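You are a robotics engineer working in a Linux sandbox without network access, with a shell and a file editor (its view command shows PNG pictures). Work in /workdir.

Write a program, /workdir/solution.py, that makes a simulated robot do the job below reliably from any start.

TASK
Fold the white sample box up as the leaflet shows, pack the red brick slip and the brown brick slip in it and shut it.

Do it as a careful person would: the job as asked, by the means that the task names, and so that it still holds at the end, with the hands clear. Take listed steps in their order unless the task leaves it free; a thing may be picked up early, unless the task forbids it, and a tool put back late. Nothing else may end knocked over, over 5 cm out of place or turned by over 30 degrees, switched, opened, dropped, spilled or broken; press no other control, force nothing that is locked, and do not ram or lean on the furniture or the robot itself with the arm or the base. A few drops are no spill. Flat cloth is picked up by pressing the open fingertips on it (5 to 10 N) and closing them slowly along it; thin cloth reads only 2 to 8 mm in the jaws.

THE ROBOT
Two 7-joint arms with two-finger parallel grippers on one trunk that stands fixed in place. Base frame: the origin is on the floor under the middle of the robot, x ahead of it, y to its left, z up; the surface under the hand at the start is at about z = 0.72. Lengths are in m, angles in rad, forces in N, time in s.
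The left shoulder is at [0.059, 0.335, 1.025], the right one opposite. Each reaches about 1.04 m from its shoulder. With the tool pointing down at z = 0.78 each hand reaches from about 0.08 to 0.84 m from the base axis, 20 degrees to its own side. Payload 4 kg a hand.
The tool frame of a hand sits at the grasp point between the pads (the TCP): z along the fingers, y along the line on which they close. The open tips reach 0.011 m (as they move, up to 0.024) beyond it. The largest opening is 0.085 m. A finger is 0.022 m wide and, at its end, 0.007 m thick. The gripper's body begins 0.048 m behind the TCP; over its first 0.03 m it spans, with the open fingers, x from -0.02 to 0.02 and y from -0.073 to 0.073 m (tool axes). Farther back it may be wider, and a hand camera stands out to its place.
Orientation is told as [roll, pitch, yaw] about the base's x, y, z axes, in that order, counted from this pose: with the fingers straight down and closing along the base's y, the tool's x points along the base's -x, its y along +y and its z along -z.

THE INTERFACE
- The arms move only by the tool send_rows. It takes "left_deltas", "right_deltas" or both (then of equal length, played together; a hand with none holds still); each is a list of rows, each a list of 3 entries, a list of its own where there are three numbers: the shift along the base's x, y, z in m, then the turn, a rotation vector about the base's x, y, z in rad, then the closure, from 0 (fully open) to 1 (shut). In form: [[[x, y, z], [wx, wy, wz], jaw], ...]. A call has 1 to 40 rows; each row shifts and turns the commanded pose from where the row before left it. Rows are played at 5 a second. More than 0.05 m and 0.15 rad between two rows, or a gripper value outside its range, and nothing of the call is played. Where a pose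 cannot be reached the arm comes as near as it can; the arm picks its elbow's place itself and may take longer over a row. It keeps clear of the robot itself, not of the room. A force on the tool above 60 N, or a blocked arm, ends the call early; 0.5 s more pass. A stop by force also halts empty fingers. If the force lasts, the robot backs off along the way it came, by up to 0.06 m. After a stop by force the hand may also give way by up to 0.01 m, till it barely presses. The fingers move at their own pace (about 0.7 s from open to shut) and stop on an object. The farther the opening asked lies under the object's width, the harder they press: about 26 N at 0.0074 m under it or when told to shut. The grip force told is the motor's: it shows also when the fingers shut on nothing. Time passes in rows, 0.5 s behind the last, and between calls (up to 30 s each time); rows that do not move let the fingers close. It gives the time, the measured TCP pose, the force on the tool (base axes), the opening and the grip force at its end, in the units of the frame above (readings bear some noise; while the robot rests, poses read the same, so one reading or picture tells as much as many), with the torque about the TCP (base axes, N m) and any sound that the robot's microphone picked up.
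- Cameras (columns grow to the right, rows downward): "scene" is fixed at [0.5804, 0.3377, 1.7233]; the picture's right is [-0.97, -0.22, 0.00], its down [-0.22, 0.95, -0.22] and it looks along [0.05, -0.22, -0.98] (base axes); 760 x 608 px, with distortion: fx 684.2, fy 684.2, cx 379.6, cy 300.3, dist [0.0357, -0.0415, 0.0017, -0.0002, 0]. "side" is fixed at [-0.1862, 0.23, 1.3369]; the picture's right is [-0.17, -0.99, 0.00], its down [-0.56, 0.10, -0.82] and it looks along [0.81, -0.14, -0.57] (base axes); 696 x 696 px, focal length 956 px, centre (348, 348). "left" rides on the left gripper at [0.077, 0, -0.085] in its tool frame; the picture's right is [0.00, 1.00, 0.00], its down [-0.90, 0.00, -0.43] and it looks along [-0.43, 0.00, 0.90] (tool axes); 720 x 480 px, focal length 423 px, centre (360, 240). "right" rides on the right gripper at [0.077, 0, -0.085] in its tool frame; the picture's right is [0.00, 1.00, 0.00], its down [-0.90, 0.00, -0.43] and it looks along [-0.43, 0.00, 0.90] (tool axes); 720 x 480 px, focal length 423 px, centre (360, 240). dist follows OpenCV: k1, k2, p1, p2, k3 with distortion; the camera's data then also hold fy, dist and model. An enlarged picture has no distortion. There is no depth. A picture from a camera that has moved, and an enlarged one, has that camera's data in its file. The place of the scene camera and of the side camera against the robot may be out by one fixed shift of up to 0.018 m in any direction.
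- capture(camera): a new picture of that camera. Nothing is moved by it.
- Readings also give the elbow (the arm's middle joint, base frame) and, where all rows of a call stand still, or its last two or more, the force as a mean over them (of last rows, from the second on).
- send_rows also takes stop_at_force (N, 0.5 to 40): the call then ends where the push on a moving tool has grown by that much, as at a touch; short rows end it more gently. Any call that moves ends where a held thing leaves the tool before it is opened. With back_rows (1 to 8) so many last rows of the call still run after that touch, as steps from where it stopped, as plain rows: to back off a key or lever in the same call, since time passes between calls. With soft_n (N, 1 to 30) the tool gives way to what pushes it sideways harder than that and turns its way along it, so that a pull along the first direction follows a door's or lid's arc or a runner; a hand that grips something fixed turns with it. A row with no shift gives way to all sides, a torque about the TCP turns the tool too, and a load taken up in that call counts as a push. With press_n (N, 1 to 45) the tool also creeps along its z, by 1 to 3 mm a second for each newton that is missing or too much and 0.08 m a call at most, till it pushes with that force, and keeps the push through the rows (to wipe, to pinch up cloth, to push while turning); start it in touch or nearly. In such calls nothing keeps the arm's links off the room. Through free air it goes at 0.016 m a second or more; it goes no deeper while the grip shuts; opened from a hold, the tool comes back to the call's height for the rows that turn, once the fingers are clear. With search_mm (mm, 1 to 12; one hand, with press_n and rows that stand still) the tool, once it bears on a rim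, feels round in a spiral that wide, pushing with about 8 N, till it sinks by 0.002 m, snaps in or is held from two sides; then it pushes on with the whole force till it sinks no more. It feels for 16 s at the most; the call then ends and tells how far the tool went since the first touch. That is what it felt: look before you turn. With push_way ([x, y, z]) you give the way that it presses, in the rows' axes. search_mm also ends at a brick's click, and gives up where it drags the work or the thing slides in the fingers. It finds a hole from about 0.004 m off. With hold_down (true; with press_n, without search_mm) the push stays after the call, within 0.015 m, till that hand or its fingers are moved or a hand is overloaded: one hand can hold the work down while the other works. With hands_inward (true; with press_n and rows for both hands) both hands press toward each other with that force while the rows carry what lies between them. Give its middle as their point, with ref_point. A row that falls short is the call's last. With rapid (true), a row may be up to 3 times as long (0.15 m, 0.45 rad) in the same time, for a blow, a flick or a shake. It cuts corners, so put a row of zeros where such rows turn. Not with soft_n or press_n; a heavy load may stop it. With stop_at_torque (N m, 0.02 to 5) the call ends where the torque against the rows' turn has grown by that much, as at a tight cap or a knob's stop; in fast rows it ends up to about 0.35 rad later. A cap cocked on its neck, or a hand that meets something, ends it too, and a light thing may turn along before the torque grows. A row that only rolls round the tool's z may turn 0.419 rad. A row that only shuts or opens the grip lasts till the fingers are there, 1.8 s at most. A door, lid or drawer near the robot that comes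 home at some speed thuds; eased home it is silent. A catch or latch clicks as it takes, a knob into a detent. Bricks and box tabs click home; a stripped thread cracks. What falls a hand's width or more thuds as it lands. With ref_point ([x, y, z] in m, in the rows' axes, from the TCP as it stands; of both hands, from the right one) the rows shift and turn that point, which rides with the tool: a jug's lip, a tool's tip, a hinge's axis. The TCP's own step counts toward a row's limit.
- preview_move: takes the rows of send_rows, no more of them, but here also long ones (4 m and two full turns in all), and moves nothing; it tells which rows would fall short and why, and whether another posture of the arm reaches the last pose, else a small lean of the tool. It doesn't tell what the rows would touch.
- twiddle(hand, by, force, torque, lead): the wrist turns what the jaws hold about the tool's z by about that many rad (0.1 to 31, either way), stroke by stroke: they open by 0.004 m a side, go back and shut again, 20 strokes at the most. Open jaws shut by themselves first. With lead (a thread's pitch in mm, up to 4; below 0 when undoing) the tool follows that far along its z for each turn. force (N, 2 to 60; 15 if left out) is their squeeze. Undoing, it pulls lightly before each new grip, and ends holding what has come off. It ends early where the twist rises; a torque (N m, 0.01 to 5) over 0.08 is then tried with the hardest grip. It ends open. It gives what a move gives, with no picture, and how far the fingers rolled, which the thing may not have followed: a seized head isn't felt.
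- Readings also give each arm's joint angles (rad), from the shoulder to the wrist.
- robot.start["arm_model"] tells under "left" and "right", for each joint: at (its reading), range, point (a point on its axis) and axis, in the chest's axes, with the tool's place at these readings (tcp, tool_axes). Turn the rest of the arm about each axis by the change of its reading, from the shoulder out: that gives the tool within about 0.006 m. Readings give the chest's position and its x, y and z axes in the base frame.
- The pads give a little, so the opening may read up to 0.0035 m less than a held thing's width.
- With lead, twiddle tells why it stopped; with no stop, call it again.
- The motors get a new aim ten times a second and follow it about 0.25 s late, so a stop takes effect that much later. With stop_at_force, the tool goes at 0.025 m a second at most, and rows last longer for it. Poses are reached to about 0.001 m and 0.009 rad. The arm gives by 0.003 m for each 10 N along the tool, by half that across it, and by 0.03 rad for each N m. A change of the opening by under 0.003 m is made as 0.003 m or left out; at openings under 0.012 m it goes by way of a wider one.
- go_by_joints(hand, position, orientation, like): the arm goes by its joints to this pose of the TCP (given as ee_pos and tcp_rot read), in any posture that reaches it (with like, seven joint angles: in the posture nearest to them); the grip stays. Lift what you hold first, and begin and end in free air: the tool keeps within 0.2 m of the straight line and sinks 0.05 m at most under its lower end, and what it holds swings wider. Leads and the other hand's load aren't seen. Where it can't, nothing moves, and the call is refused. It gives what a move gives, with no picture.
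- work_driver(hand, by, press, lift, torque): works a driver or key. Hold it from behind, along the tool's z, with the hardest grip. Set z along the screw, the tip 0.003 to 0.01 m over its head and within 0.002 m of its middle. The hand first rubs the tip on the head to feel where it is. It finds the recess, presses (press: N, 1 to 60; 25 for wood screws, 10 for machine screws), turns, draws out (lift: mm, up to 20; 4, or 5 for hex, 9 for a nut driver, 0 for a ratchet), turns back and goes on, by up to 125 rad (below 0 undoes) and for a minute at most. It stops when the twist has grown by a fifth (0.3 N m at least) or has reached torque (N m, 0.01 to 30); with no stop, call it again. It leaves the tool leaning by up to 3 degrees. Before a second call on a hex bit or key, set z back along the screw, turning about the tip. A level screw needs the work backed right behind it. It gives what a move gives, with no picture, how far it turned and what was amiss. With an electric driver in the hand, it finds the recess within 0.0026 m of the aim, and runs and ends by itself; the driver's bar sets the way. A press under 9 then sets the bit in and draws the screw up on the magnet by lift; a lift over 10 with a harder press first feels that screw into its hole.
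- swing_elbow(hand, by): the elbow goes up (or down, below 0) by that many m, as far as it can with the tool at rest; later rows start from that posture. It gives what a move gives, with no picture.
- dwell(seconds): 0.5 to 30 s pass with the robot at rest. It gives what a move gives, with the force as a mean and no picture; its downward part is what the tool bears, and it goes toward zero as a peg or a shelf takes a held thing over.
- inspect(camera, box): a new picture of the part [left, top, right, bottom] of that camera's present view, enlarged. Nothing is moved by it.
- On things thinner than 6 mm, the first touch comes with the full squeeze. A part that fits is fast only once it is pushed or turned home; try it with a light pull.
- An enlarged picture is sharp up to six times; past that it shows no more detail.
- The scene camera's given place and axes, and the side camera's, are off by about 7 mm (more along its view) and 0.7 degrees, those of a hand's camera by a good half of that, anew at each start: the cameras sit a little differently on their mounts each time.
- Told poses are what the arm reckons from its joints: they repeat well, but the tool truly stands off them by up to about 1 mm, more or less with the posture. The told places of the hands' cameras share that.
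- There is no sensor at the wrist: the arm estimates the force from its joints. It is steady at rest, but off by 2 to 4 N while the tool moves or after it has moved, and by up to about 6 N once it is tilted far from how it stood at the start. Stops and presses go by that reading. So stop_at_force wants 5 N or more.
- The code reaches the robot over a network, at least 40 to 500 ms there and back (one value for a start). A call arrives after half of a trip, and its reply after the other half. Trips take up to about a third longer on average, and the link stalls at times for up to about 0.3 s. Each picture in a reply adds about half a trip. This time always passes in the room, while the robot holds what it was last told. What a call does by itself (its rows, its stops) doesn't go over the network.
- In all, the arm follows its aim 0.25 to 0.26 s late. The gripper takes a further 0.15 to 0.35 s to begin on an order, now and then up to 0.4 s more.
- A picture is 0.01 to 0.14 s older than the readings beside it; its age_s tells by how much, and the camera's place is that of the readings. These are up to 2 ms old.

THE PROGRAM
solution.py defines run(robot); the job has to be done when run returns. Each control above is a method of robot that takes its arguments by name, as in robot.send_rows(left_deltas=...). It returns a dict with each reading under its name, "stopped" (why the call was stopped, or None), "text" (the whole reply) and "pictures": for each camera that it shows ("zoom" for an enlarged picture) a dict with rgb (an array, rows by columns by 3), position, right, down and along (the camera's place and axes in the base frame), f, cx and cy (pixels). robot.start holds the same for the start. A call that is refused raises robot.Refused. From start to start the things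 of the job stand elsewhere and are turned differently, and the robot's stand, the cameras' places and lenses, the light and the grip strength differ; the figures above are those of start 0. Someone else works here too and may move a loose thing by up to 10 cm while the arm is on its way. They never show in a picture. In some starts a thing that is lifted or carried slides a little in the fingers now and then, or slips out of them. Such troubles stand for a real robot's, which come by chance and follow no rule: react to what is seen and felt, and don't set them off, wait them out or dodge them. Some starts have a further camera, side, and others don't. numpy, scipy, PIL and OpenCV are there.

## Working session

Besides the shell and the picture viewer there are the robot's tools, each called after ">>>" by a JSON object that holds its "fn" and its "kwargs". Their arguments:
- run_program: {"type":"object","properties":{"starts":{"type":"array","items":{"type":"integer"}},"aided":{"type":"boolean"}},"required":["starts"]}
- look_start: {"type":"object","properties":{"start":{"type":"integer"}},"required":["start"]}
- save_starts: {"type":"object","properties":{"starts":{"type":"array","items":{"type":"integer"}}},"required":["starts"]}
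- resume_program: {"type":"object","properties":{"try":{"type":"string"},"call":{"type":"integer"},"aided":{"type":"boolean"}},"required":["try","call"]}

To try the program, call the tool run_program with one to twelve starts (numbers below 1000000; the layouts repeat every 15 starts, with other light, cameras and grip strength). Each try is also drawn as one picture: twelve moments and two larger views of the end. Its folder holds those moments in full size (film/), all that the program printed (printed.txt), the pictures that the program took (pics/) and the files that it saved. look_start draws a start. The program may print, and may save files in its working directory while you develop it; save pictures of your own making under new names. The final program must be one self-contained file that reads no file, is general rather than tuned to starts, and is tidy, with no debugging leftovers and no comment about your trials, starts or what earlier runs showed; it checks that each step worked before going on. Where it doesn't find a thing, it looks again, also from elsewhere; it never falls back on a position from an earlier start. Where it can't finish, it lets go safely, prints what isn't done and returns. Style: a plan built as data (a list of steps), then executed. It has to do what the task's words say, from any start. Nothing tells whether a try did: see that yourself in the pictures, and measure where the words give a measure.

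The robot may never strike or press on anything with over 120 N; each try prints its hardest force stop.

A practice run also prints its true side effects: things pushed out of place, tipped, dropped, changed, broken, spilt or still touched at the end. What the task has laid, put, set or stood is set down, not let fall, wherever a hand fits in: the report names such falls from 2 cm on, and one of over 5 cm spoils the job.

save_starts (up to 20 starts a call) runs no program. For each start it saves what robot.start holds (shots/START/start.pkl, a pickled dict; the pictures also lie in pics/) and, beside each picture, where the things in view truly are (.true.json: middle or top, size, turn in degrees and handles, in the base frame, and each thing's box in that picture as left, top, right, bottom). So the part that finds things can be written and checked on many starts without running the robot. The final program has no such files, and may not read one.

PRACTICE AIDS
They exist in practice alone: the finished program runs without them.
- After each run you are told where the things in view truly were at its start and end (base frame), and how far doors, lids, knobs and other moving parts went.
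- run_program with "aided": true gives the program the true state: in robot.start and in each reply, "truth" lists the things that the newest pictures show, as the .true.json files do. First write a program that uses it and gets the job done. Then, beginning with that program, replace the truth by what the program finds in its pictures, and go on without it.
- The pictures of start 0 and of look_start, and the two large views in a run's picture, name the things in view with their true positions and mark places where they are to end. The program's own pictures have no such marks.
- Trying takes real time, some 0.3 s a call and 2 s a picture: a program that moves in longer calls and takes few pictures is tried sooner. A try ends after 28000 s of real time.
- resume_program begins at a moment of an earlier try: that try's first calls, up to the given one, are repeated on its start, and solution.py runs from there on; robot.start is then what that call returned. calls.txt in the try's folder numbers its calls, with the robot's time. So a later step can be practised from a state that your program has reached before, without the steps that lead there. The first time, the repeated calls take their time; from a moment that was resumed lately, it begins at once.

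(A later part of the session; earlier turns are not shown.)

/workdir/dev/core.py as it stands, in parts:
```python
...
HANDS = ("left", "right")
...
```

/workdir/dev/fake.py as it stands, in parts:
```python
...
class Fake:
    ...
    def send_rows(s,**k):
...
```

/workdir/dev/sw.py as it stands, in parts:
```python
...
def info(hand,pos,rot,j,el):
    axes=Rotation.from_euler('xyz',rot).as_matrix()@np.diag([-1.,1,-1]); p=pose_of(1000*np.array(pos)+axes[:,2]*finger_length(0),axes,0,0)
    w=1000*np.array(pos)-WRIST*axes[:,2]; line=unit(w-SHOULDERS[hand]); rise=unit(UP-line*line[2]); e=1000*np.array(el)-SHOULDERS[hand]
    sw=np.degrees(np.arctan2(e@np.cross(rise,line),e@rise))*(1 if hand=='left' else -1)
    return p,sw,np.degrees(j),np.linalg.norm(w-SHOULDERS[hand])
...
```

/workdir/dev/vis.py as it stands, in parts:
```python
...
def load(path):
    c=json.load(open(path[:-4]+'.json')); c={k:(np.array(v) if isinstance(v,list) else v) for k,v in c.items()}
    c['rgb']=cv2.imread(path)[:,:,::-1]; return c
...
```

```bash
cd /workdir; sed -n 270,520p dev/job.py; cat dev/off.py dev/rp.py dev/m.py dev/sw.py
```

```text
    def carry(self, colour, goal, opened):
        """Takes a slip to the place of another one, which is only thought of, and sets it down there."""
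        arms = self.arms

        def grip(slip, yaw, tilt):
            return np.r_[slip.origin + UP * (5 + abs(tilt) / 5), heading(yaw)[:2] * tilt, yaw, 0]

        def route(slip, first, last, tilt):
            line = np.linspace(slip.origin, goal.origin, 7)
            things = [self.box] + [s for name, s in self.slips.items() if name != colour]
            edges = np.vstack([thing.edges() for thing in things])
            level = max([TABLE + CARD, *edges[distances(edges[:, :2], line[:, :2]).min(1) < 62, 2]]) + 6
            over = [grip(Slip((x, y, level), 0), yaw, tilt) for (x, y, _), yaw in zip(line, np.linspace(first, last, 7))]
            return [gapped(grip(slip, first, tilt), 76), *over, grip(goal, last, tilt)]

        for _ in range(3):
            if colour not in self.slips:
                self.seek_slip(colour)
            slip = self.slips[colour]
            options = [(first, last, tilt) for tilt in (0, -8, 8, -16, 16, -24, 24)
                       for first in stances([(0, 0)], (slip.yaw, slip.yaw + 180))[:, 5]
                       for last in stances([(0, 0)], (goal.yaw, goal.yaw + 180))[:, 5] if abs(last - first) < 200]
            hand, way = self.choose(np.array([route(slip, *option) for option in options]))
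            self.travel({hand: shifted(way[0], 85 * UP), other(hand): self.aside(other(hand))})
            if not self.spot_slip(colour, [self.view(hand)], slip.origin * (1, 1, 0) + TABLE * UP, 60):
                del self.slips[colour]
                continue
            seen = self.slips[colour]
            twist = wrap(2 * (seen.yaw - slip.yaw)) / 2
            if np.linalg.norm(seen.origin - slip.origin) < 15 and abs(twist) < 12:
                break
        else:
            raise Failed(f"the {colour} slip does not lie where it was seen")
        pick, *over, put = route(seen, way[0, 5] + twist, way[-1, 5], way[0, 3:5] @ heading(way[0, 5])[:2])
        arms.move({hand: [shifted(pick, 30 * UP)]})
        arms.move({hand: [pick, pick, gapped(pick, 0)]}, step=12)
        if abs(arms.width(hand) - Slip.WIDTH) > 4:
            raise Failed(f"the jaws missed the {colour} slip")
        self.slips[colour] = goal
        arms.move({hand: over}, step=25, insist=0)
        if abs(arms.width(hand) - Slip.WIDTH) > 4:
            raise Failed(f"the {colour} slip has left the jaws")
        arms.move({hand: [shifted(put, 8 * UP)]}, step=15, insist=0)
        arms.move({hand: [shifted(put, -8 * UP)]}, step=3, stop_at_force=6)
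        arms.settle(hand)
        free = gapped(arms.aim[hand], opened)
        arms.move({hand: [free] * 3 + [shifted(free, 50 * UP)]}, step=15)
        return hand

    def pack(self, colour):
        """Lays a slip in the box; the first one is pushed to the side, to leave the fingers room for the second."""
        box, arms = self.box, self.arms
        beside = [box.local(slip.origin)[0] for name, slip in self.slips.items() if name != colour and self.holds(name)]
        x = -30 * np.sign(beside[0]) if beside else -30
        hand = self.carry(colour, Slip(box.at(x, 5, CARD), box.yaw + 90), 56)
        if not beside:
            wedge = np.r_[box.at(-x, 5, 10), 0, 0, arms.aim[hand][5], 14]
            arms.move({hand: [shifted(wedge, 45 * UP), shifted(wedge, 35 * UP), wedge]
                       + [gapped(wedge, gap) for gap in (30, 40, 48, 54, 59, 59, 50)] + [shifted(gapped(wedge, 50), 45 * UP)]}, step=15)

    def holds(self, colour):
        if colour not in self.slips:
            return False
        x, y, _ = self.box.local(self.slips[colour].edges()).T
        return abs(x).max() < 84 and -72 < y.min() and y.max() < 76

    def hinders(self, points, margin=0):
        """Whether a slip with these edges lies where the fingers have to go."""
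        x, y, _ = np.moveaxis(self.box.local(points), -1, 0)
        return np.any([(abs(x) < wide + margin) & (front - margin < y) & (y < back + margin) for wide, front, back in WORK_ZONES], (0, -1))

    def clear_slips(self, margin):
        """Sets slips that are in the way down on the nearest free part of the table."""
        table = self.table
        for colour, slip in list(self.slips.items()):
            if not self.hinders(slip.edges(), margin):
                continue
            places = Grid(slip.origin, 300, 15).points.reshape(-1, 3)
            others = np.vstack([s.edges() for name, s in self.slips.items() if name != colour] + [1e4 * UP])
            best = (np.inf, None)
            for twist in range(-90, 90, 15):
                edges = places[:, None] + slip.moved(0, 0, twist).edges() - slip.origin
                free = (~self.hinders(edges, 30) & (table.read(table.inside, edges).min(1) > 12)
                        & (table.read(table.clear, edges).min(1) > 45) & (distances(edges, others).min((1, 2)) > 30)
                        & (places[:, 1] > -260) & (np.linalg.norm(places[:, :2], axis=1) < 640))
                cost = np.where(free, np.linalg.norm(places - slip.origin, axis=1) + abs(twist) / 3, np.inf)
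                best = min(best, (cost.min(), Slip(places[cost.argmin()], slip.yaw + twist)), key=lambda option: option[0])
            if np.isfinite(best[0]):
                self.carry(colour, best[1], 76)

    def faults(self, places, yaw, spots, room=36):
        """For each place of the box: how many mm it, and fingers at these spots, lack of table or of room."""
        table = self.table
        shape = Box((0, 0, TABLE), yaw, self.box.angles)
        fingers, card, floor = (places[:, None] * (1, 1, 0) + points for points in (
            np.array([shape.at(*spot) for spot in spots]), shape.edges()[::3], shape.on("floor", PANELS["floor"][3])))
        lacks = [9 - table.read(table.inside, fingers), 5 - table.read(table.inside, floor)]
        if table.leaflet:
            lacks += [room - table.leaflet.distance(fingers), 7 - table.leaflet.distance(card)]
        return sum(np.maximum(lack.max(1), 0) for lack in lacks)

    def make_room(self, spots):
        """Clears the slips away, and slides the box under a finger if there is no room at these spots."""
        box = self.box
        places = Grid(box.origin, 60, 4).points.reshape(-1, 3)
        faults = self.faults(places, box.yaw, spots)
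        shift = places[np.argmin(faults + np.linalg.norm(places - box.origin, axis=1) / 8)] - box.origin
        shift = shift * 1.1 + 3 * unit(shift) if faults[len(places) // 2] > faults.min() + 3 else 0 * shift
        self.clear_slips(np.linalg.norm(shift) / 2)
        if shift.any():
            presses = stances([(0, 0)], range(0, 360, 30)) + np.r_[box.at(0, 20, CARD), 0, 0, 0, 0]
            hand, (press, end) = self.choose(np.stack([presses, presses + np.r_[shift, 0, 0, 0, 0]], 1), [box])
            self.travel({other(hand): self.aside(other(hand))})
            self.approach({hand: shifted(press, HOVER * UP)})
            force = 7 * unit(shift) - 24 * UP
            self.arms.move({hand: [press, self.pushing(hand, press, -24 * UP)] + [self.pushing(hand, end, force)] * 2
                            + [end, shifted(end, HOVER * UP)]}, step=6)
            self.box = box.moved(*shift[:2])
            self.look()

    def draw_near(self):
        """Slides the packed box by its front wall to where both hands can work all around its lid."""
        box, arms = self.box, self.arms
        places, best = Grid(box.origin, 300, 10).points.reshape(-1, 3), (np.inf, None)
        for twist in range(-40, 41, 5):
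            lid = places + box.moved(0, 0, twist).way(0, 182)
            yaw = box.yaw + twist
            cost = ((((lid - LID_PLACE)[:, :2] / (35, 80)) ** 2).sum(1) + (wrap(yaw - LID_YAW) / 30) ** 2 + abs(twist) / 20
                    + 3 * self.faults(places, yaw, LID_SPOTS) + self.faults(places, yaw, LID_SPOTS, 110) / 8
                    + self.faults((places + box.origin) / 2, yaw - twist / 2, [(0, 0)]))
            best = min(best, (cost.min(), box.moved(*(places[cost.argmin()] - box.origin)[:2], twist)), key=lambda option: option[0])
        goal = best[1]
        if np.linalg.norm(goal.at(0, 182) - box.at(0, 182)) < 30 and self.faults(box.origin[None], box.yaw, LID_SPOTS) < 4:
            return
        work = [[np.r_[shape.at(0, -70.6, 26), 0, 0, yaw + shape.yaw - box.yaw, 28] for shape in (box, goal)]
                for yaw in stances([(0, 0)], (box.yaw, box.yaw + 180))[:, 5]]
        hand, (grip, end) = self.choose(np.array(work))
        self.travel({other(hand): self.aside(other(hand))})
        self.approach({hand: shifted(grip, 30 * UP)})
        arms.move({hand: [grip, gapped(grip, 0)]}, step=12)
        if not 5 < arms.width(hand) < 14:
            raise Failed("the jaws missed the front wall")
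        self.box = goal
        self.slips = {name: Slip(goal.at(*box.local(s.origin)), s.yaw + goal.yaw - box.yaw) for name, s in self.slips.items()}
        arms.move({hand: [gapped(end, 0)] * 3 + [end, shifted(end, 35 * UP)]}, step=12)

    # -- the lid

    def fold_lid_flap(self, name):
        """The lid's wings are pressed flat; its flap is left springy, since that is what keeps the lid shut."""
        x = PANELS[name][1][0]
        if x:
            self.fold_flap(name, 29.8, (0, 190), 25, [(-x * a, y) for a in (0, 12, 25) for y in (170, 190)], 172)
        else:
            self.fold_flap(name, 29.8, (0, 0), 25, [(0, 135), (0, 160)], 110)

    def crease_back(self):
        """Pinches the lid's flap and lifts the lid by it, straight, so that the crease behind the floor gives."""
        box, arms = self.box, self.arms

        def lifted(grip, angle):
            return swung(shifted(grip, box.way(0, angle / 60)), box.at(0, 74, CARD / 2), turn(box.way(1, 0), angle))

        grips = np.vstack([stances([box.way(lean, -3) for lean in range(-24, 25, 8)], (box.yaw, box.yaw + 180))
                           + np.r_[box.at(x, 250.7, 7), 0, 0, 0, 0] for x in (-20, 0, 20)])
        grips[:, 2] += [lowest(grip) for grip in grips]
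        work = np.array([[lifted(grip, angle) for angle in (0, 24, 48)] for grip in grips])
        spots = [slip.at(along, 0, Slip.HEIGHT) for slip in self.slips.values() for along in (-12, 12)]
        hand, (grip, *_), (hold,) = self.share(work, spots, [box])
        self.take_hold(hand, shifted(gapped(grip, 52), 34 * UP), hold, -22 * UP, [shifted(gapped(grip, 52), 17 * UP)] + [gapped(grip, 52)] * 2)
        arms.move({hand: [grip] * 3})
        arms.move({hand: [lifted(grip, angle) for angle in (12, 24, 36, 48, 48, 36, 24, 15)]}, step=16)
        free = gapped(lifted(grip, 15), 50)
        arms.move({hand: [free] * 3 + [shifted(free, -45 * tool_axes(free)[:, 2])]}, step=15)
        self.release(other(hand))
        box.angles["back wall"] = 15

    def shut_lid(self):
        box, arms = self.box, self.arms
        out = box.way(0, 1)
        # back wall, lid, how far from the lid's end the fingers end, the push along the lid
        lift = [(15, 0, 30, 0), (15, 0, 30, 6), (23, 0, 30, 5), (32, 0, 30, 4), (42, 0, 30, 3), (54, 0, 30, 2), (66, 0, 30, 1), (78, 0, 30, 0), (90, 0, 30, 0)]
        lower = [(90, 15, 32, 0), (90, 30, 42, 0), (90, 45, 60, 0), (90, 55, 85, 0), (90, 62, 102, 0), (90, 66, 110, 0)]
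        tuck = [(90, 72, 95, 0), (90, 78, 75, 0), (90, 83, 66, 0)]
        home = [(90, 87, 50, 0), (90, 90, 40, 0)]

        def poses(stances, back, lid, short, squeeze):
            shape = box.folded({"back wall": back, "lid": lid})
            rotation, _ = shape.frames()["lid"]
            poses = stances.copy()
            if lid:
                point = shape.on("lid", (0, 251.2 - short), -CARD / 2)
                leads = np.array([max(tip_corners(s), key=lambda c: c @ (rotation[:, 2] - out / 9)) for s in stances])
            else:
                point = shape.on("lid", (0, 252.7), -CARD / 2) - short * UP
                leads = np.array([min(tip_corners(s), key=lambda c: c @ (out + UP / 4)) for s in stances])
            poses[:, :3] += point - leads + np.outer(leads @ box.way(1, 0), box.way(1, 0))
            return poses, rotation[:, 2] * 180 / (138 - short) * min(back / 18, 1) - squeeze * rotation[:, 1]

        options = np.vstack([self.edge_stances(out) + np.r_[box.way(x, 0), 0, 0, 0, 0] for x in (-20, 0, 20)])
        work = np.stack([poses(options, *stage)[0] for stage in (lift[0], lift[-1], lower[2], tuck[-1])], 1)
        holds = stances([box.way(x, -y) for x in range(-24, 25, 8) for y in (0, 10, 20, 28)], (box.yaw + 90, box.yaw - 90))
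        for pose in holds:
            corners = (tip_corners(pose) @ turn(UP, box.yaw))
            rear = corners[np.argmax(corners @ (0, 1, -0.3))]
            slope = np.tan(np.radians(-pose[3:5] @ out[:2]))
            pose[:3] = box.way(0, GUIDE - rear[1], 43.6 + (GUIDE + 75.5) * slope - rear[2])
        overhead = np.vstack([box.folded({"back wall": 90, "lid": angle}).edges() for angle in (20, 32, 42)])
        hand, way, (hold,) = self.share(work, [box.at(x, 0) for x in (-45, 45)], [], holds=holds, overhead=overhead[overhead[:, 2] > TABLE + 70])
        holder, stance = other(hand), way[0].copy()
        stance[:3] = box.way(box.local(stance[:3])[0], 0)

        def stroke(stage):
            (pose,), force = poses(stance[None], *stage)
            return self.pushing(hand, pose, force)

        land = shifted(way[0], 14 * out)
        self.take_hold(hand, land, shifted(hold, -4 * out), 2 * out - 26 * UP)
        arms.move({hand: [stroke(stage) for stage in lift + lower[:3]]}, step=12)
        ready = shifted(hold, -30 * out + 14 * UP)
        arms.move({hand: [arms.aim[hand]] + [stroke(stage) for stage in lower[3:]],
                   holder: [arms.pose(holder), shifted(hold, 10 * UP - 8 * out), ready, ready]}, step=10)
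        way = [self.pushing(holder, shifted(hold, box.way(0, y, z)), box.way(0, push, -down))
               for y, z, push, down in ((-17, 14, 0, 0), (-8, 11, 3, 0), (0, 8, 5, 1), (0, 0, 5, 14))]
        arms.move({holder: [pose for pose in way for _ in range(2)]}, step=6)
        arms.move({hand: [stroke(stage) for stage in tuck]}, step=8)
        now = arms.pose(holder)
        arms.move({holder: [now, shifted(now, 8 * UP - 10 * out), shifted(now, 60 * UP - 70 * out)]}, step=15)
        shut = poses(stance[None], *home[-1])[0][0]
        arms.move({hand: [stroke(stage) for stage in home] + [self.pushing(hand, shut, -3 * out - 12 * UP)] * 2}, step=6)
        arms.move({hand: [shifted(arms.pose(hand), 8 * UP)]}, step=3)
        arms.move({hand: [shifted(arms.pose(hand), 60 * UP)]}, step=15)
        box.angles.update({"back wall": 90, "lid": 90, "lid flap": 90})

    def let_go(self):
        """Sets down what is held, and takes both hands off the work."""
        arms = self.arms
        arms.settle(*HANDS)
        for hand in HANDS:
            pose, width = arms.pose(hand), arms.width(hand)
            if pose[6] == 0 and width > 40:
                arms.move({hand: [placed(pose, (*pose[:2], TABLE))]}, step=3, stop_at_force=6)
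                arms.settle(hand)
            if 1.5 < width < 70:
                arms.move({hand: [gapped(arms.aim[hand], width + 12)] * 3})
        arms.move({hand: [shifted(arms.aim[hand], UP * np.clip(TABLE + 110 - arms.aim[hand][2], 0, 70))] for hand in HANDS}, step=12)
import sys,time; sys.path.insert(0,'dev'); sys.path.insert(0,'.'); from fake import Fake
import solution as S, numpy as np
S.OFF=True; V=len(sys.argv)>2
out=[]
S.log=lambda *a:out.append(' '.join(map(str,a)))
class Off(S.Dev):
    def pushing(s,h,p,f): return p
    def view(s,n): return None
    def verify(s,v): pass
    def measure(s,v,p): return s.box
    def spot_slip(s,*a): return True
    def report(s,t): pass
    def travel(s,*a,**k):
        S.Job.travel(s,*a,**k)
        if s.room<10: out.append('  travel room %.0f %s'%(s.room,sys._getframe(1).f_code.co_name))
def width(s,h):
    f=sys._getframe(1).f_code.co_name
    return 50 if f=='carry' else 9 if f=='draw_near' else 1000*s.reply[h+'_width']
S.Arms.width=width
def survey(s):
    v=S.View(s.cameras['scene'],s.robot.start['pictures']['scene'],s.arms.balls('scene')); S.guess_hues(v); t=s.true_box()
    _,r=S.find_box(v,t,50,range(-6,7,3)); S.learn_hues(v,r); v.camera.error[3:]+=v.mount[0]@(t.origin-r.origin)
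    s.box,s.table=t,S.Table(v,t); next(s.wide_views()); s.overlook(t.at(0,30)); s.overlook(t.at(0,30),True)
    for c in('red','brown'):
        b=s.robot.T.get(c+' brick slip',dict(centre=(.47,-.2),yaw=80)); s.slips[c]=S.Slip((1000*b['centre'][0],1000*b['centre'][1],720),b['yaw'])
    out.append('  leaf %s %.0f left %.0f'%(S.r0(t.local(s.table.leaflet.origin)[:2]),S.wrap(s.table.leaflet.yaw-t.yaw+90),s.table.read(s.table.inside,t.at(-100,0)[None])[0]+100))
S.Job.survey=survey; S.TRIES=1
S.print=lambda *a:out.append('!! '+' '.join(map(str,a)))
for n in eval(sys.argv[1]):
    t=time.time(); f=Fake(n); out.clear(); J=Off(f); left=S.execute(J,[])
    for st in S.PLAN:
        if S.execute_steps(J,[st]):
            if 'pack' in st[0]: continue
            J.box.angles.update({k:85 for k in st[3]})
    print(n,'cpu %.0f robot %.0f'%(time.time()-t,f.r['time_s']),'end',S.r0([*J.box.at(0,182)[:2],J.box.yaw]))
    for l in out:
        if V or l.startswith(('!!','  leaf','  travel','  choose make','  choose carry')): print(l)
# offline replay helpers
import sys,pickle,json,glob,time
exec(''.join(open('dev/%s.py'%n).read() for n in('core','model','plan','see')))
def pic(path):
    c=json.load(open(path[:-4]+'.json')); c['rgb']=cv2.imread(path)[:,:,::-1]; return c
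def r1(a): return '[' + ','.join('%.1f' % v for v in a) + ']'
def draw(v,rgb,th,feature=None,reach=4):
    im=np.ascontiguousarray(rgb[...,::-1])
    for p in v.project(silhouette(v,th)[0]): cv2.circle(im,np.int32(16*p).tolist(),24,(0,0,255),-1,cv2.LINE_AA,4)
    if feature:
        for p in match(v,feature(v),th,reach)[1]: cv2.circle(im,np.int32(16*p).tolist(),16,(0,255,0),-1,cv2.LINE_AA,4)
    return im
def tanim(v): return cv2.applyColorMap(np.uint8(np.nan_to_num(np.clip(v.tan*100+40,0,255))),cv2.COLORMAP_TURBO)
def sheet(ims,cols,w=480,name='v/a.png'):
    ims=[cv2.resize(i,(w,int(w*i.shape[0]/i.shape[1])),interpolation=cv2.INTER_AREA) for i in ims]; h=max(i.shape[0] for i in ims); ims=[np.pad(i,((0,h-i.shape[0]),(0,0),(0,0))) for i in ims]
    while len(ims)%cols: ims.append(ims[0]*0)
    cv2.imwrite(name,np.vstack([np.hstack(ims[i:i+cols]) for i in range(0,len(ims),cols)]))
def cams(d):
    C={}
    for k,(e,h) in pickle.load(open(d+'/survey.pkl','rb'))['errors'].items(): C[k]=Camera((0.4,4) if k in HANDS else (0.7,14)); C[k].error=e; C[k].hues=h
    return C
import sys,cv2,numpy as np,glob
# montage: m.py run pattern cols width [indices]
d=sorted(glob.glob('runs/*'))[-1] if sys.argv[1]=='-' else glob.glob('runs/'+sys.argv[1]+'*')[0]
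f=sorted(glob.glob(d+'/'+('' if '/' in sys.argv[2] else 'pics/')+sys.argv[2]+'.png')); cols=int(sys.argv[3]); w=int(sys.argv[4])
if len(sys.argv)>5: f=[f[i] for i in eval(sys.argv[5])] if ':' not in sys.argv[5] else eval('f['+sys.argv[5]+']')
ims=[]
for x in f:
    i=cv2.imread(x); i=cv2.resize(i,(w,int(w*i.shape[0]/i.shape[1])),interpolation=cv2.INTER_AREA); cv2.putText(i,x.split('/')[-1][:-4],(3,14),0,0.5,(0,255,0),1); ims.append(i)
h=max(i.shape[0] for i in ims); ims=[np.pad(i,((0,h-i.shape[0]),(0,0),(0,0))) for i in ims]
while len(ims)%cols: ims.append(ims[0]*0)
cv2.imwrite('v/a.png',np.vstack([np.hstack(ims[i:i+cols]) for i in range(0,len(ims),cols)])); print(d,len(f))
import sys,glob,pickle,json; sys.path.insert(0,'.'); import numpy as np; from solution import *
np.set_printoptions(precision=0,suppress=True,linewidth=170)
def info(hand,pos,rot,j,el):
    axes=Rotation.from_euler('xyz',rot).as_matrix()@np.diag([-1.,1,-1]); p=pose_of(1000*np.array(pos)+axes[:,2]*finger_length(0),axes,0,0)
    w=1000*np.array(pos)-WRIST*axes[:,2]; line=unit(w-SHOULDERS[hand]); rise=unit(UP-line*line[2]); e=1000*np.array(el)-SHOULDERS[hand]
    sw=np.degrees(np.arctan2(e@np.cross(rise,line),e@rise))*(1 if hand=='left' else -1)
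    return p,sw,np.degrees(j),np.linalg.norm(w-SHOULDERS[hand])
if __name__=='__main__':
  for n in range(15):
    s=pickle.load(open('shots/%d/start.pkl'%n,'rb'))
    T={t['name']:t for f in glob.glob('shots/%d/pics/*.true.json'%n) for t in json.load(open(f))['things']}
    c=s['pictures']['scene']
    print(n,'cam',c['position']*1000,c['rgb'].shape[:2],'f%.0f'%c['f'],'side' in s['pictures'],T['white sample box']['size'],T['white sample box']['foot_top_z'][0],*[ '%s %s sw%.0f j7 %.0f'%(h[0],i[0][[0,1,2,5]],i[1],i[2][6]) for h in HANDS for i in [info(h,*[s[h+k] for k in('_ee_pos','_tcp_rot','_joint angles','_elbow')])]])
  D=np.vstack([np.loadtxt(f,ndmin=2) for f in sorted(glob.glob('runs/*/joints.txt'))])
  for k,h in enumerate(HANDS):
    seen=set()
    for r in D[:,16*k:16*k+16]:
        p,sw,j,span=info(h,r[:3],r[3:6],r[6:13],r[13:]); key=tuple(np.round(p[[0,1,3,4,5]]/[120,120,15,15,40]))
        if key in seen: continue
        seen.add(key); print(h[0],p[:6],'sw %.0f span %.0f'%(sw,span),j)
```

```bash
cd /workdir; cat dev/fake.py; python3 - <<'E'
import pickle,numpy as np
np.set_printoptions(precision=4,suppress=True,linewidth=150)
for n in (0,4):
    s=pickle.load(open('shots/%d/start.pkl'%n,'rb'))
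    print([k for k in s])
    for h in ('left','right'):
        m=s['arm_model'][h]
        print(h,{k:(np.array(v).tolist() if k in('at','range') else '') for k,v in m.items()})
        if n==0: print(np.c_[m['point'],m['axis']]); print(m['tcp'],m['tool_axes'])
E
ls runs | tail -8; wc -l runs/*/joints.txt
```

```text
# offline stand-in for the robot: kinematics only, for trying the planner
import pickle, json, glob, numpy as np
from scipy.spatial.transform import Rotation
class Fake:
    hold=0
    class Refused(Exception): pass
    def __init__(s,n):
        s.start=pickle.load(open('/workdir/shots/%d/start.pkl'%n,'rb')); T=[]
        for f in glob.glob('/workdir/shots/%d/pics/*.true.json'%n): t=json.load(open(f)); T+=t if isinstance(t,list) else t['things']
        s.start['truth']=T; s.r={k:v for k,v in s.start.items() if k!='pictures'}; s.r['stopped']=None; s.r['text']='click, click'
    def capture(s,**k): return s.start
    def send_rows(s,**k):
        s.r=dict(s.r)
        for h in('left','right'):
            for d,w,j in k.get(h+'_deltas',[]):
                s.r[h+'_width']=max(0.085*(1-j),s.hold); assert np.linalg.norm(d)<=0.05 and np.linalg.norm(w)<=0.15,(d,w)
                s.r[h+'_ee_pos']=(np.array(s.r[h+'_ee_pos'])+d).tolist()
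                s.r[h+'_tcp_rot']=(Rotation.from_rotvec(w)*Rotation.from_euler('xyz',s.r[h+'_tcp_rot'])).as_euler('xyz').tolist()
        s.r['time_s']+=0.8+0.2*max(len(k.get(h+'_deltas',[])) for h in('left','right'))
        return s.r
['stopped', 'text', 'time_s', 'left_ee_pos', 'left_tcp_rot', 'left_contact_force', 'left_ft_torque', 'left_width', 'left_grip_force', 'left_joint angles', 'left_elbow', 'right_ee_pos', 'right_tcp_rot', 'right_contact_force', 'right_ft_torque', 'right_width', 'right_grip_force', 'right_joint angles', 'right_elbow', 'chest position', 'chest axes', 'pictures', 'arm_model']
left {'at': [-0.23876, 0.31154, -0.525, 1.51006, 0.15603, 1.36205, 2.84419], 'range': [[-3.05433, 3.05433], [-2.19911, 2.19911], [-3.05433, 3.05433], [0.03491, 2.53073], [-3.05433, 3.05433], [-2.04204, 2.04204], [-3.05433, 3.05433]], 'point': '', 'axis': '', 'slides': '', 'tcp': '', 'tool_axes': ''}
[[ 0.06    0.33   -0.1284  0.      0.     -1.    ]
 [ 0.0587  0.3352  0.     -0.2364  0.9716  0.    ]
 [ 0.1199  0.3567  0.2003  0.2978  0.0725  0.9519]
 [ 0.1809  0.3658  0.4015  0.2589  0.9536 -0.1536]
 [ 0.3742  0.2999  0.3593  0.9352 -0.2873 -0.207 ]
 [ 0.4732  0.2693  0.3374  0.2933  0.956  -0.0016]
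 [ 0.4731  0.2688  0.1699 -0.0002 -0.0017 -1.    ]]
[0.4731, 0.2686, 0.0279] [[-1.0, 0.0003, 0.0002], [0.0003, 1.0, -0.0017], [-0.0002, -0.0017, -1.0]]
right {'at': [0.05061, 0.60371, -0.59132, 1.39225, 0.34156, 1.24651, 2.47139], 'range': [[-3.05433, 3.05433], [-2.19911, 2.19911], [-3.05433, 3.05433], [0.03491, 2.53073], [-3.05433, 3.05433], [-2.04204, 2.04204], [-3.05433, 3.05433]], 'point': '', 'axis': '', 'slides': '', 'tcp': '', 'tool_axes': ''}
[[ 0.06   -0.33   -0.1284  0.      0.      1.    ]
 [ 0.0603 -0.3354  0.     -0.0506  0.9987  0.    ]
 [ 0.1799 -0.3357  0.1732 -0.567  -0.0287 -0.8233]
 [ 0.296  -0.3245  0.3484 -0.5003  0.806   0.3164]
 [ 0.448  -0.197   0.2842 -0.7447 -0.5869  0.3176]
 [ 0.5268 -0.1347  0.2506 -0.6193  0.7851 -0.0012]
 [ 0.5269 -0.1347  0.0831 -0.0015  0.0003  1.    ]]
[0.5271, -0.1347, -0.0589] [[-1.0, 0.0023, -0.0015], [0.0023, 1.0, -0.0003], [0.0015, -0.0003, -1.0]]
['stopped', 'text', 'time_s', 'left_ee_pos', 'left_tcp_rot', 'left_contact_force', 'left_ft_torque', 'left_width', 'left_grip_force', 'left_joint angles', 'left_elbow', 'right_ee_pos', 'right_tcp_rot', 'right_contact_force', 'right_ft_torque', 'right_width', 'right_grip_force', 'right_joint angles', 'right_elbow', 'chest position', 'chest axes', 'pictures', 'arm_model']
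left {'at': [-0.15324, 0.4934, -0.73164, 1.38125, 0.32673, 1.3905, 2.56528], 'range': [[-3.05433, 3.05433], [-2.19911, 2.19911], [-3.05433, 3.05433], [0.03491, 2.53073], [-3.05433, 3.05433], [-2.04204, 2.04204], [-3.05433, 3.05433]], 'point': '', 'axis': '', 'slides': '', 'tcp': '', 'tool_axes': ''}
right {'at': [-0.39462, 0.50004, -1.00164, 1.4207, 0.41766, 1.44496, 2.53666], 'range': [[-3.05433, 3.05433], [-2.19911, 2.19911], [-3.05433, 3.05433], [0.03491, 2.53073], [-3.05433, 3.05433], [-2.04204, 2.04204], [-3.05433, 3.05433]], 'point': '', 'axis': '', 'slides': '', 'tcp': '', 'tool_axes': ''}
055_start1
055_start11
055_start14
055_start2
055_start5
055_start7
056_start2
056_start4
   21 runs/047_start0/joints.txt
   28 runs/048_start0/joints.txt
   35 runs/049_start0/joints.txt
   13 runs/050_start0/joints.txt
   11 runs/051_start0/joints.txt
   41 runs/052_start0/joints.txt
   26 runs/053_start0/joints.txt
   13 runs/054_start0/joints.txt
    3 runs/055_start1/joints.txt
    3 runs/055_start11/joints.txt
    3 runs/055_start14/joints.txt
    3 runs/055_start2/joints.txt
    3 runs/055_start5/joints.txt
    3 runs/055_start7/joints.txt
   33 runs/056_start2/joints.txt
  133 runs/056_start4/joints.txt
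  372 total
```

```bash
cd /workdir; cat > dev/sw2.py <<'E'
import sys; sys.path.insert(0,'dev'); from sw import *
D=np.loadtxt(sys.argv[1]+'/joints.txt',ndmin=2)
for k,h in enumerate(HANDS):
    last=None
    for i,r in enumerate(D[:,16*k:16*k+16]):
        p,sw,j,span=info(h,r[:3],r[3:6],r[6:13],r[13:])
        if last is None or np.abs(j-last).max()>12: print(i,h[0],p[:6],'sw %.0f sp %.0f'%(sw,span),j); last=j
E
python3 dev/sw2.py runs/056_start2; grep -n "joint 1" -B3 runs/056_start2/log.txt | head -20
```

```text
0 l [ 219.  590. 1020.   -0.   -0. -180.] sw -8 sp 444 [  48.    4.  113.  108.   -3.   73. -114.]
1 l [661. 285. 929.   0.  -0. 120.] sw 46 sp 651 [ 160.  -54.  122.   58.   44.   87. -147.]
2 l [662. 285. 956.   0.  -0. -30.] sw 71 sp 661 [158. -62.  97.  55.  63. 101.  -4.]
3 l [555. 291. 815.  -0.   1. 107.] sw 42 sp 510 [ 149.  -52.  122.   95.   48.   61. -149.]
8 l [577. 217. 733.  -1.   1. 108.] sw 42 sp 524 [ 161.  -60.  129.   92.   55.   54. -160.]
11 l [685. 287. 930.   0.   0. 120.] sw 46 sp 672 [ 163.  -57.  124.   50.   44.   90. -143.]
12 l [590. 182. 815.  -0.  32. 120.] sw 58 sp 535 [ 141.  -66.  112.   89.   34.   52. -147.]
20 l [685. 291. 929.  -0.   0. 120.] sw 46 sp 670 [ 163.  -56.  124.   51.   44.   89. -143.]
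21 l [686. 108. 836.   4.   8. 110.] sw 87 sp 690 [ 175.  -79.   90.   44.   74.   96. -151.]
23 l [684. 291. 930.   0.   0. 120.] sw 83 sp 671 [ 159.  -69.   89.   51.   73.  104. -152.]
24 l [687. 107. 838.   4.   8. -35.] sw 80 sp 691 [175. -76.  96.  43.  67.  94.  -4.]
26 l [664. 291. 930.   0.   0.   0.] sw 71 sp 652 [157. -64.  98.  58.  63.  98. -34.]
27 l [687. 108. 839.   4.   8. -62.] sw 79 sp 691 [175. -76.  97.  43.  67.  94.  23.]
29 l [664. 288. 930.  -0.  -0.  -0.] sw 67 sp 652 [157. -62. 102.  58.  61.  96. -33.]
30 l [683. 101. 835.   4.   8.  88.] sw 80 sp 688 [ 175.  -77.   96.   44.   67.   93. -129.]
32 l [600. 288. 930.   0.   0.  30.] sw 79 sp 593 [149. -65.  87.  75.  67.  99. -77.]
0 r [ 270. -290. 1010.    0.   -0.  142.] sw -10 sp 385 [-23. -13. -26. 118.  -6.  73. 142.]
1 r [ 541.   34.  930.   -0.    0. -180.] sw 32 sp 652 [ 22.  50. -39.  56.  29.  82. 127.]
2 r [578.  34. 956.   0.  -0. -30.] sw -2 sp 689 [ 37.  49.   5.  43.  -4.  88. -63.]
3 r [ 604.  135.  815.    0.  -32. -120.] sw -2 sp 623 [  30.   56.    5.   66.  -43.   51. -122.]
5 r [ 603.  134.  728.   -2.  -33. -120.] sw 3 sp 607 [  27.   63.   -2.   70.  -46.   39. -112.]
11 r [545.  38. 931.  -0.  -0. -60.] sw -6 sp 657 [ 41.  45.  10.  55.  -7.  80. -93.]
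12 r [638.  25. 814.  -5.  -2. -73.] sw -9 sp 659 [ 37.  56.  12.  55. -11.  64. -99.]
20 r [545.  41. 930.  -0.   0. -60.] sw -7 sp 659 [ 42.  46.  11.  55.  -8.  80. -93.]
21 r [565. 160. 829. -31. -18.  19.] sw -7 sp 524 [ 56.  45.  12.  92.  21.  11. -51.]
23 r [544.  40. 930.  -0.   0. -60.] sw -6 sp 658 [ 42.  45.  10.  55.  -7.  80. -93.]
27 r [564. 153. 831. -24. -14.  18.] sw 1 sp 564 [ 48.  46.   1.  82.  17.  27. -43.]
29 r [544.  38. 929.  -0.   0. -60.] sw -7 sp 656 [ 42.  45.  11.  56.  -8.  80. -93.]
30 r [565. 157. 829. -31. -18.  19.] sw -7 sp 522 [ 56.  45.  12.  92.  21.  10. -52.]
32 r [544.  38. 929.  -0.   0. -60.] sw -6 sp 657 [ 42.  45.  10.  56.  -7.  80. -93.]
31-LOOK t=71 box[595,157,-73] err[-2.4,0.8] 0.1 rs=85 rfe=-38 rbe=-38 red[109,-260] e3 brown[200,-141] e3
32-== fold the right back ear in (call 34)
33-  share left [117,65,11] [5,10,107] hold [-25,-20,10] [-36,-21,30] room 45
34:  [35] left hand out of reach, approached as far as the arm can: row 15 (row 15: joint 1 at its end (1 is at the shoulder); short by 0.018 m and 0.017 rad)
--
39-LOOK t=81 box[595,157,-73] err[-2.3,0.8] 0.1  red[109,-260] e3 brown[200,-141] e3
40-== fold the right back ear in (call 39)
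41-  share left [117,65,11] [5,10,-73] hold [-25,-20,9] [-28,-16,30] room 36
42:  [40] left hand out of reach, approached as far as the arm can: row 22 (row 22: joint 1 at its end (1 is at the shoulder); short by 0.01 m and 0.122 rad)
--
47-LOOK t=91 box[595,157,-73] err[0.0,0.0] 0.0  red[107,-259] e3 brown[198,-138] e2
48-== fold the right back ear in (call 44)
49-  share left [117,65,11] [5,10,-73] hold [-25,-20,9] [-28,-16,30] room 36
50:  [45] left hand out of reach, approached as far as the arm can: row 15 (row 15: joint 1 at its end (1 is at the shoulder); short by 0.014 m and 0.052 rad)
--
55-LOOK t=100 box[595,157,-73] err[0.0,0.0] 0.0  red[107,-259] e3 brown[197,-138] e3
56-== fold the right back ear in (call 49)
57-  share left [117,65,11] [5,10,107] hold [-25,-20,10] [-36,-21,30] room 45
58:  [50] left hand out of reach, approached as far as the arm can: row 15 (row 15: joint 1 at its end (1 is at the shoulder); short by 0.015 m and 0.105 rad)
```

```bash
cd /workdir; python3 dev/sw.py | head -15 | cut -c1-200; python3 dev/sw2.py runs/056_start4 | cut -c1-110 | awk 'NR%2==0' | head -70; grep -n "joint 7" -B2 runs/056_start4/log.txt | cut -c1-200
```

```text
0 cam [ 580.  338. 1723.] (608, 760) f684 True [0.163, 0.148, 0.003] 0.72 l [ 473.  269. 1029. -180.] sw12 j7 163 r [ 527. -135.  942.  180.] sw21 j7 142
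1 cam [ 518.  -18. 1686.] (608, 760) f559 True [0.163, 0.148, 0.003] 0.72 l [517. 168. 963. 180.] sw27 j7 140 r [ 499. -215.  979. -180.] sw33 j7 140
2 cam [ 507.  260. 1708.] (608, 760) f811 True [0.163, 0.148, 0.003] 0.72 l [ 518.  358.  930. -180.] sw-40 j7 -143 r [ 522. -151.  994. -180.] sw22 j7 144
3 cam [ 650.   57. 1691.] (608, 760) f533 True [0.163, 0.148, 0.003] 0.72 l [ 505.  203. 1000.  180.] sw27 j7 145 r [ 522. -152.  931. -180.] sw26 j7 139
4 cam [ 741.   20. 1689.] (608, 760) f493 True [0.163, 0.148, 0.003] 0.72 l [ 508.  192. 1010. -180.] sw23 j7 147 r [ 493. -231. 1027.  180.] sw30 j7 145
5 cam [ 258.   51. 1675.] (608, 760) f572 True [0.163, 0.148, 0.003] 0.72 l [ 457.  295. 1013. -180.] sw22 j7 157 r [ 453.  -80. 1004. -180.] sw14 j7 138
6 cam [ 446.  584. 1981.] (608, 760) f811 True [0.163, 0.148, 0.003] 0.72 l [ 436.  147. 1024. -180.] sw16 j7 142 r [ 507. -195.  948. -180.] sw27 j7 142
7 cam [ 260.  237. 1670.] (608, 760) f637 True [0.163, 0.148, 0.003] 0.72 l [ 542.  316.  936. -180.] sw22 j7 161 r [ 513. -178.  975. -180.] sw28 j7 141
8 cam [ 705.  360. 1670.] (608, 760) f665 True [0.163, 0.148, 0.003] 0.72 l [ 492.  230. 1004. -180.] sw20 j7 152 r [ 509. -191. 1022. -180.] sw32 j7 141
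9 cam [ 398.  186. 1670.] (608, 760) f685 True [0.163, 0.148, 0.003] 0.72 l [ 543.  314.  970. -180.] sw31 j7 156 r [ 496. -220.  952. -180.] sw27 j7 144
10 cam [ 295.  -41. 1639.] (608, 760) f587 True [0.163, 0.148, 0.003] 0.72 l [ 513.  180. 1006. -180.] sw25 j7 144 r [ 529. -248.  938. -180.] sw36 j7 142
11 cam [ 612.  437. 1678.] (608, 760) f679 True [0.163, 0.148, 0.003] 0.72 l [ 495.  224. 1020.  180.] sw17 j7 154 r [ 511. -185.  933. -180.] sw29 j7 139
12 cam [ 660.   69. 1751.] (608, 760) f627 True [0.163, 0.148, 0.003] 0.72 l [ 477.  260.  982. -180.] sw24 j7 151 r [ 504. -204.  966. -180.] sw26 j7 144
13 cam [ 647.    9. 1729.] (608, 760) f563 True [0.163, 0.148, 0.003] 0.72 l [ 503.  206.  998. -180.] sw42 j7 134 r [ 505. -201.  991. -180.] sw31 j7 141
14 cam [ 596.  287. 1701.] (608, 760) f659 True [0.163, 0.148, 0.003] 0.72 l [ 517.  354.  982. -180.] sw-27 j7 -155 r [ 534.  -98.  983. -180.] sw19 j7 143
1 l [642. 194. 931.  -0.  -0.   0.] sw -4 sp 645 [ 16.  43.   6.  59.  -4.  78. -10.]
3 l [ 420.  401.  921.    0.    0. -120.] sw 8 sp 433 [-29.  17. -22. 109.   7.  56. 123.]
12 l [468. 169. 720.   4.   4. 127.] sw -16 sp 456 [  33.   46.   24.  106.  -37.   39. -112.]
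18 l [636. 195. 930.   0.   0. 120.] sw -23 sp 641 [  28.   45.   33.   61.  -23.   80. -119.]
27 l [636. 195. 930.  -0.   0. 120.] sw -23 sp 638 [  28.   45.   32.   62.  -23.   79. -119.]
29 l [519.  66. 739. -19.  11. 120.] sw -7 sp 411 [ 38.  42.  11. 115. -77.   7. -75.]
34 l [635. 196. 930.  -0.   0. 120.] sw 46 sp 638 [  -9.   53.  -56.   60. -139.  -85.   23.]
37 l [551.  92. 724.  -8.  11. 120.] sw 38 sp 484 [  -5.   57.  -45.   98. -123.  -35.   -8.]
42 l [432. 119. 815. -13. -10. -53.] sw 58 sp 420 [  -1.   58.  -75.  111. -106.  -79.  129.]
49 l [523. 188. 815.  13.  10. -53.] sw 82 sp 556 [ -24.   77.  -89.   82. -119.  -90.  176.]
53 l [557. 196. 802.  13.  10. -53.] sw 103 sp 585 [ -21.   89. -105.   75. -103. -104.  175.]
55 l [524. 187. 815.  13.   9. 126.] sw 64 sp 558 [ -23.   67.  -73.   81. -132.  -79.    4.]
61 l [629. 188. 930.   0.   0. 120.] sw 61 sp 635 [ -12.   59.  -72.   60. -126.  -92.   16.]
73 l [545. 190. 930.   0.  -0.  30.] sw 75 sp 561 [ -20.   62.  -91.   81. -118.  -96.   88.]
81 l [452.  62. 775. -12.  17.  96.] sw 58 sp 374 [-15.  61. -72. 120. -90. -47. -23.]
89 l [550.  79. 815.  -0.  12. 120.] sw 64 sp 537 [ -14.   66.  -74.   87. -121.  -66.   -5.]
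101 l [617. 185. 930.   0.  -0. 120.] sw 61 sp 626 [ -12.   58.  -72.   63. -126.  -91.   14.]
108 l [618. 187. 930.  -0.  -0. 120.] sw 59 sp 626 [ -12.   57.  -71.   63. -127.  -90.   14.]
115 l [618. 187. 929.   0.   0. 120.] sw 59 sp 625 [ -12.   57.  -71.   63. -127.  -90.   15.]
121 l [598. 187. 929.  -0.  -0.  -0.] sw 76 sp 608 [ -15.   64.  -89.   68. -115.  -98.  126.]
128 l [534. 187. 929.  -0.   0.  30.] sw 69 sp 550 [ -21.   58.  -87.   83. -122.  -91.   88.]
132 l [533. 188. 931.  -0.   0.  30.] sw 78 sp 551 [ -21.   63.  -94.   83. -116.  -97.   85.]
1 r [521. -57. 929.  -0.   0. 150.] sw 37 sp 589 [  5.  44. -51.  74.  34.  77.  95.]
3 r [375. -39. 801.  -0.  -0. -50.] sw 3 sp 446 [ 40.  33.  -4. 108.   3.  39. -96.]
10 r [567.  38. 814.  16. -27. -30.] sw 26 sp 639 [  8.  61. -28.  60.  -8.  66. -50.]
19 r [636. -54. 814. -16. -13. -53.] sw 9 sp 537 [ 15.  44. -12.  88.   4.  29. -78.]
27 r [551. -55. 930.  -0.  -0. -30.] sw 10 sp 612 [ 22.  39. -14.  68.   9.  73. -66.]
31 r [629.  42. 731.  -6.  -5. -53.] sw 7 sp 639 [ 30.  61.  -7.  61.   7.  50. -90.]
34 r [551. -54. 930.  -0.   0. -30.] sw 10 sp 615 [ 23.  39. -13.  68.   9.  74. -65.]
41 r [552. -53. 931.   0.  -0. -30.] sw 9 sp 615 [ 23.  39. -11.  68.   7.  74. -64.]
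44 r [581.  50. 726.   9. -20. -30.] sw 20 sp 634 [ 16.  65. -21.  62.  -4.  54. -52.]
49 r [550.  26. 816.  -0. -12.   0.] sw 18 sp 583 [ 18.  49. -23.  76.   9.  51. -38.]
54 r [615. -55. 930.   0.   0.   0.] sw 15 sp 668 [ 20.  49. -17.  51.  13.  82. -33.]
57 r [541.  19. 723.  -2. -13.   0.] sw 18 sp 549 [ 19.  55. -20.  85.  10.  34. -37.]
62 r [402. -52. 815.  -1.  -1.  37.] sw 17 sp 455 [ 21.  35. -27. 105.  23.  44. -23.]
70 r [451. -16. 755.  -0.  -0.  36.] sw 18 sp 508 [ 25.  47. -23.  94.  25.  44. -23.]
74 r [467. -38. 810.  -8. -21. -54.] sw 12 sp 418 [ 12.  35. -20. 112. -11.  19. -71.]
78 r [509.  -7. 750. -11. -22. -54.] sw 14 sp 440 [ 15.  45. -18. 108. -13.   9. -67.]
88 r [544. -58. 930.  -0.   0. -30.] sw 5 sp 607 [ 26.  38.  -6.  70.   4.  72. -62.]
92 r [518.  -2. 771. -22. -32. -53.] sw 27 sp 375 [  1.  50. -35. 120. -13. -17. -57.]
95 r [492. -15. 728.   7. -10. -53.] sw 3 sp 544 [ 27.  52.  -2.  86. -15.  45. -71.]
102 r [ 528. -229.  800.   -0.    0.  -20.] sw 3 sp 493 [ 10.  38.  -3.  98.   3.  45. -34.]
109 r [ 510. -149.  800.    0.   -0.  -18.] sw 3 sp 500 [ 20.  39.  -3.  96.   2.  45. -41.]
116 r [ 269. -290. 1010.    0.    0.  -30.] sw 2 sp 384 [ 19. -12.   6. 119.   2.  73. -44.]
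122 r [ 271. -290. 1010.    0.    0. -118.] sw 6 sp 385 [  30.  -13.   15.  120.    4.   73. -135.]
129 r [ 444. -177.  971.   -0.   -0. -119.] sw -5 sp 500 [  32.   17.   15.   96.   -5.   67. -136.]
77- #79 t=168 approach:892 l[-120,57,49] F[1,0,-1] w0 r[26,-19,17] F[1,-3,0] w0 
78- #80 t=170 take_hold:930 l[-120,57,13] F[1,0,0] w0 r[25,-21,3] F[0,3,37] w0 
79:  [81] left hand out of reach, approached as far as the arm can: row 7 (row 7: joint 7 at its end (1 is at the shoulder); short by 0.005 m and 0.0 rad)
--
196-== pack the brown slip (call 188)
197-  choose carry left [494,-185,725,0,0,-198] [553,30,728,0,0,-143]
198:  [189] left hand out of reach, approached as far as the arm can: row 15 (row 15: joint 7 at its end (1 is at the shoulder); short by 0.011 m and 0.105 rad)Exception ignored on flushing sys.stdout:
BrokenPipeError: [Errno 32] Broken pipe
```

```bash
cd /workdir; grep -n "== \|LOOK" runs/056_start4/log.txt | head -12 | cut -c1-150; cat > solution.py <<'E'
import numpy as np
def run(robot):
    r=robot.start
    def show(t,r):
        print(t,'t=%.1f'%r['time_s'],r['stopped'],*[(h,np.round(r[h+'_ee_pos'],3).tolist(),np.degrees(r[h+'_joint angles']).round().tolist()) for h in('left','right')])
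        print('   ',[l for l in r['text'].split('\n') if l and not l.startswith(('left_','right_','time_s','chest'))])
    show('start',r)
    def go(goals):
        return robot.send_rows(**{h+'_deltas':[[((np.array(p)-r[h+'_ee_pos'])/12).tolist(),[0,0,0],1]]*12 for h,p in goals.items()})
    r=go({'left':(.52,.36,1.09),'right':(.48,-.3,1.04)}); show('go',r)
    p=robot.preview_move(left_deltas=[[[0,0,0],[0,0,1.5],1]]*3); print({k:v for k,v in p.items() if k!='pictures'})
    yaw=np.degrees(r['left_tcp_rot'][2])+180; yaw=(yaw+180)%360-180
    try:
        r=robot.go_by_joints(hand='left',position=list(r['left_ee_pos']),orientation=list(r['left_tcp_rot']),like=np.radians([-3,40,0,70,0,70,3-yaw]).tolist()); show('joints',r)
    except robot.Refused as e: print('refused',e)
    r=robot.swing_elbow(hand='right',by=0.3); show('swing',r)
E
sed -n 30,36p runs/056_start2/calls.txt | cut -c1-100
```

```text
1:== find the things (call 0)
6:== fold the left side up (call 8)
27:LOOK t=66 box[550,57,-53] err[0.6,1.7] 0.3 ls=82 lfe=-37 lbe=-37 red[215,-191] e8 brown[135,-155] e5
28:== fold the right side up (call 29)
40:LOOK t=93 box[549,58,-53] err[0.6,1.6] 0.0 rs=86 rfe=-39 rbe=-39 red[217,-188] e10 brown[137,-154] e5
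41:== fold the right back ear in (call 42)
51:LOOK t=117 box[548,58,-53] err[0.9,2.3] 0.1 rs=81 rbe=82 red[217,-189] e10 brown[137,-154] e5
52:== fold the right front ear in (call 53)
62:LOOK t=137 box[548,58,-53] err[1.0,2.5] 0.3 rfe=80 red[216,-189] e10 brown[136,-155] e5
63:== fold the left front ear in (call 64)
73:LOOK t=162 box[548,57,-53] err[0.4,2.1] 0.2 lfe=80 red[216,-188] e10 brown[136,-154] e5
74:== fold the left back ear in (call 75)
30 67.4 s send_rows
31 68.6 s send_rows
32 70.6 s send_rows
33 70.7 s capture
34 70.8 s capture
35 76.6 s send_rows
36 77.3 s send_rows
```

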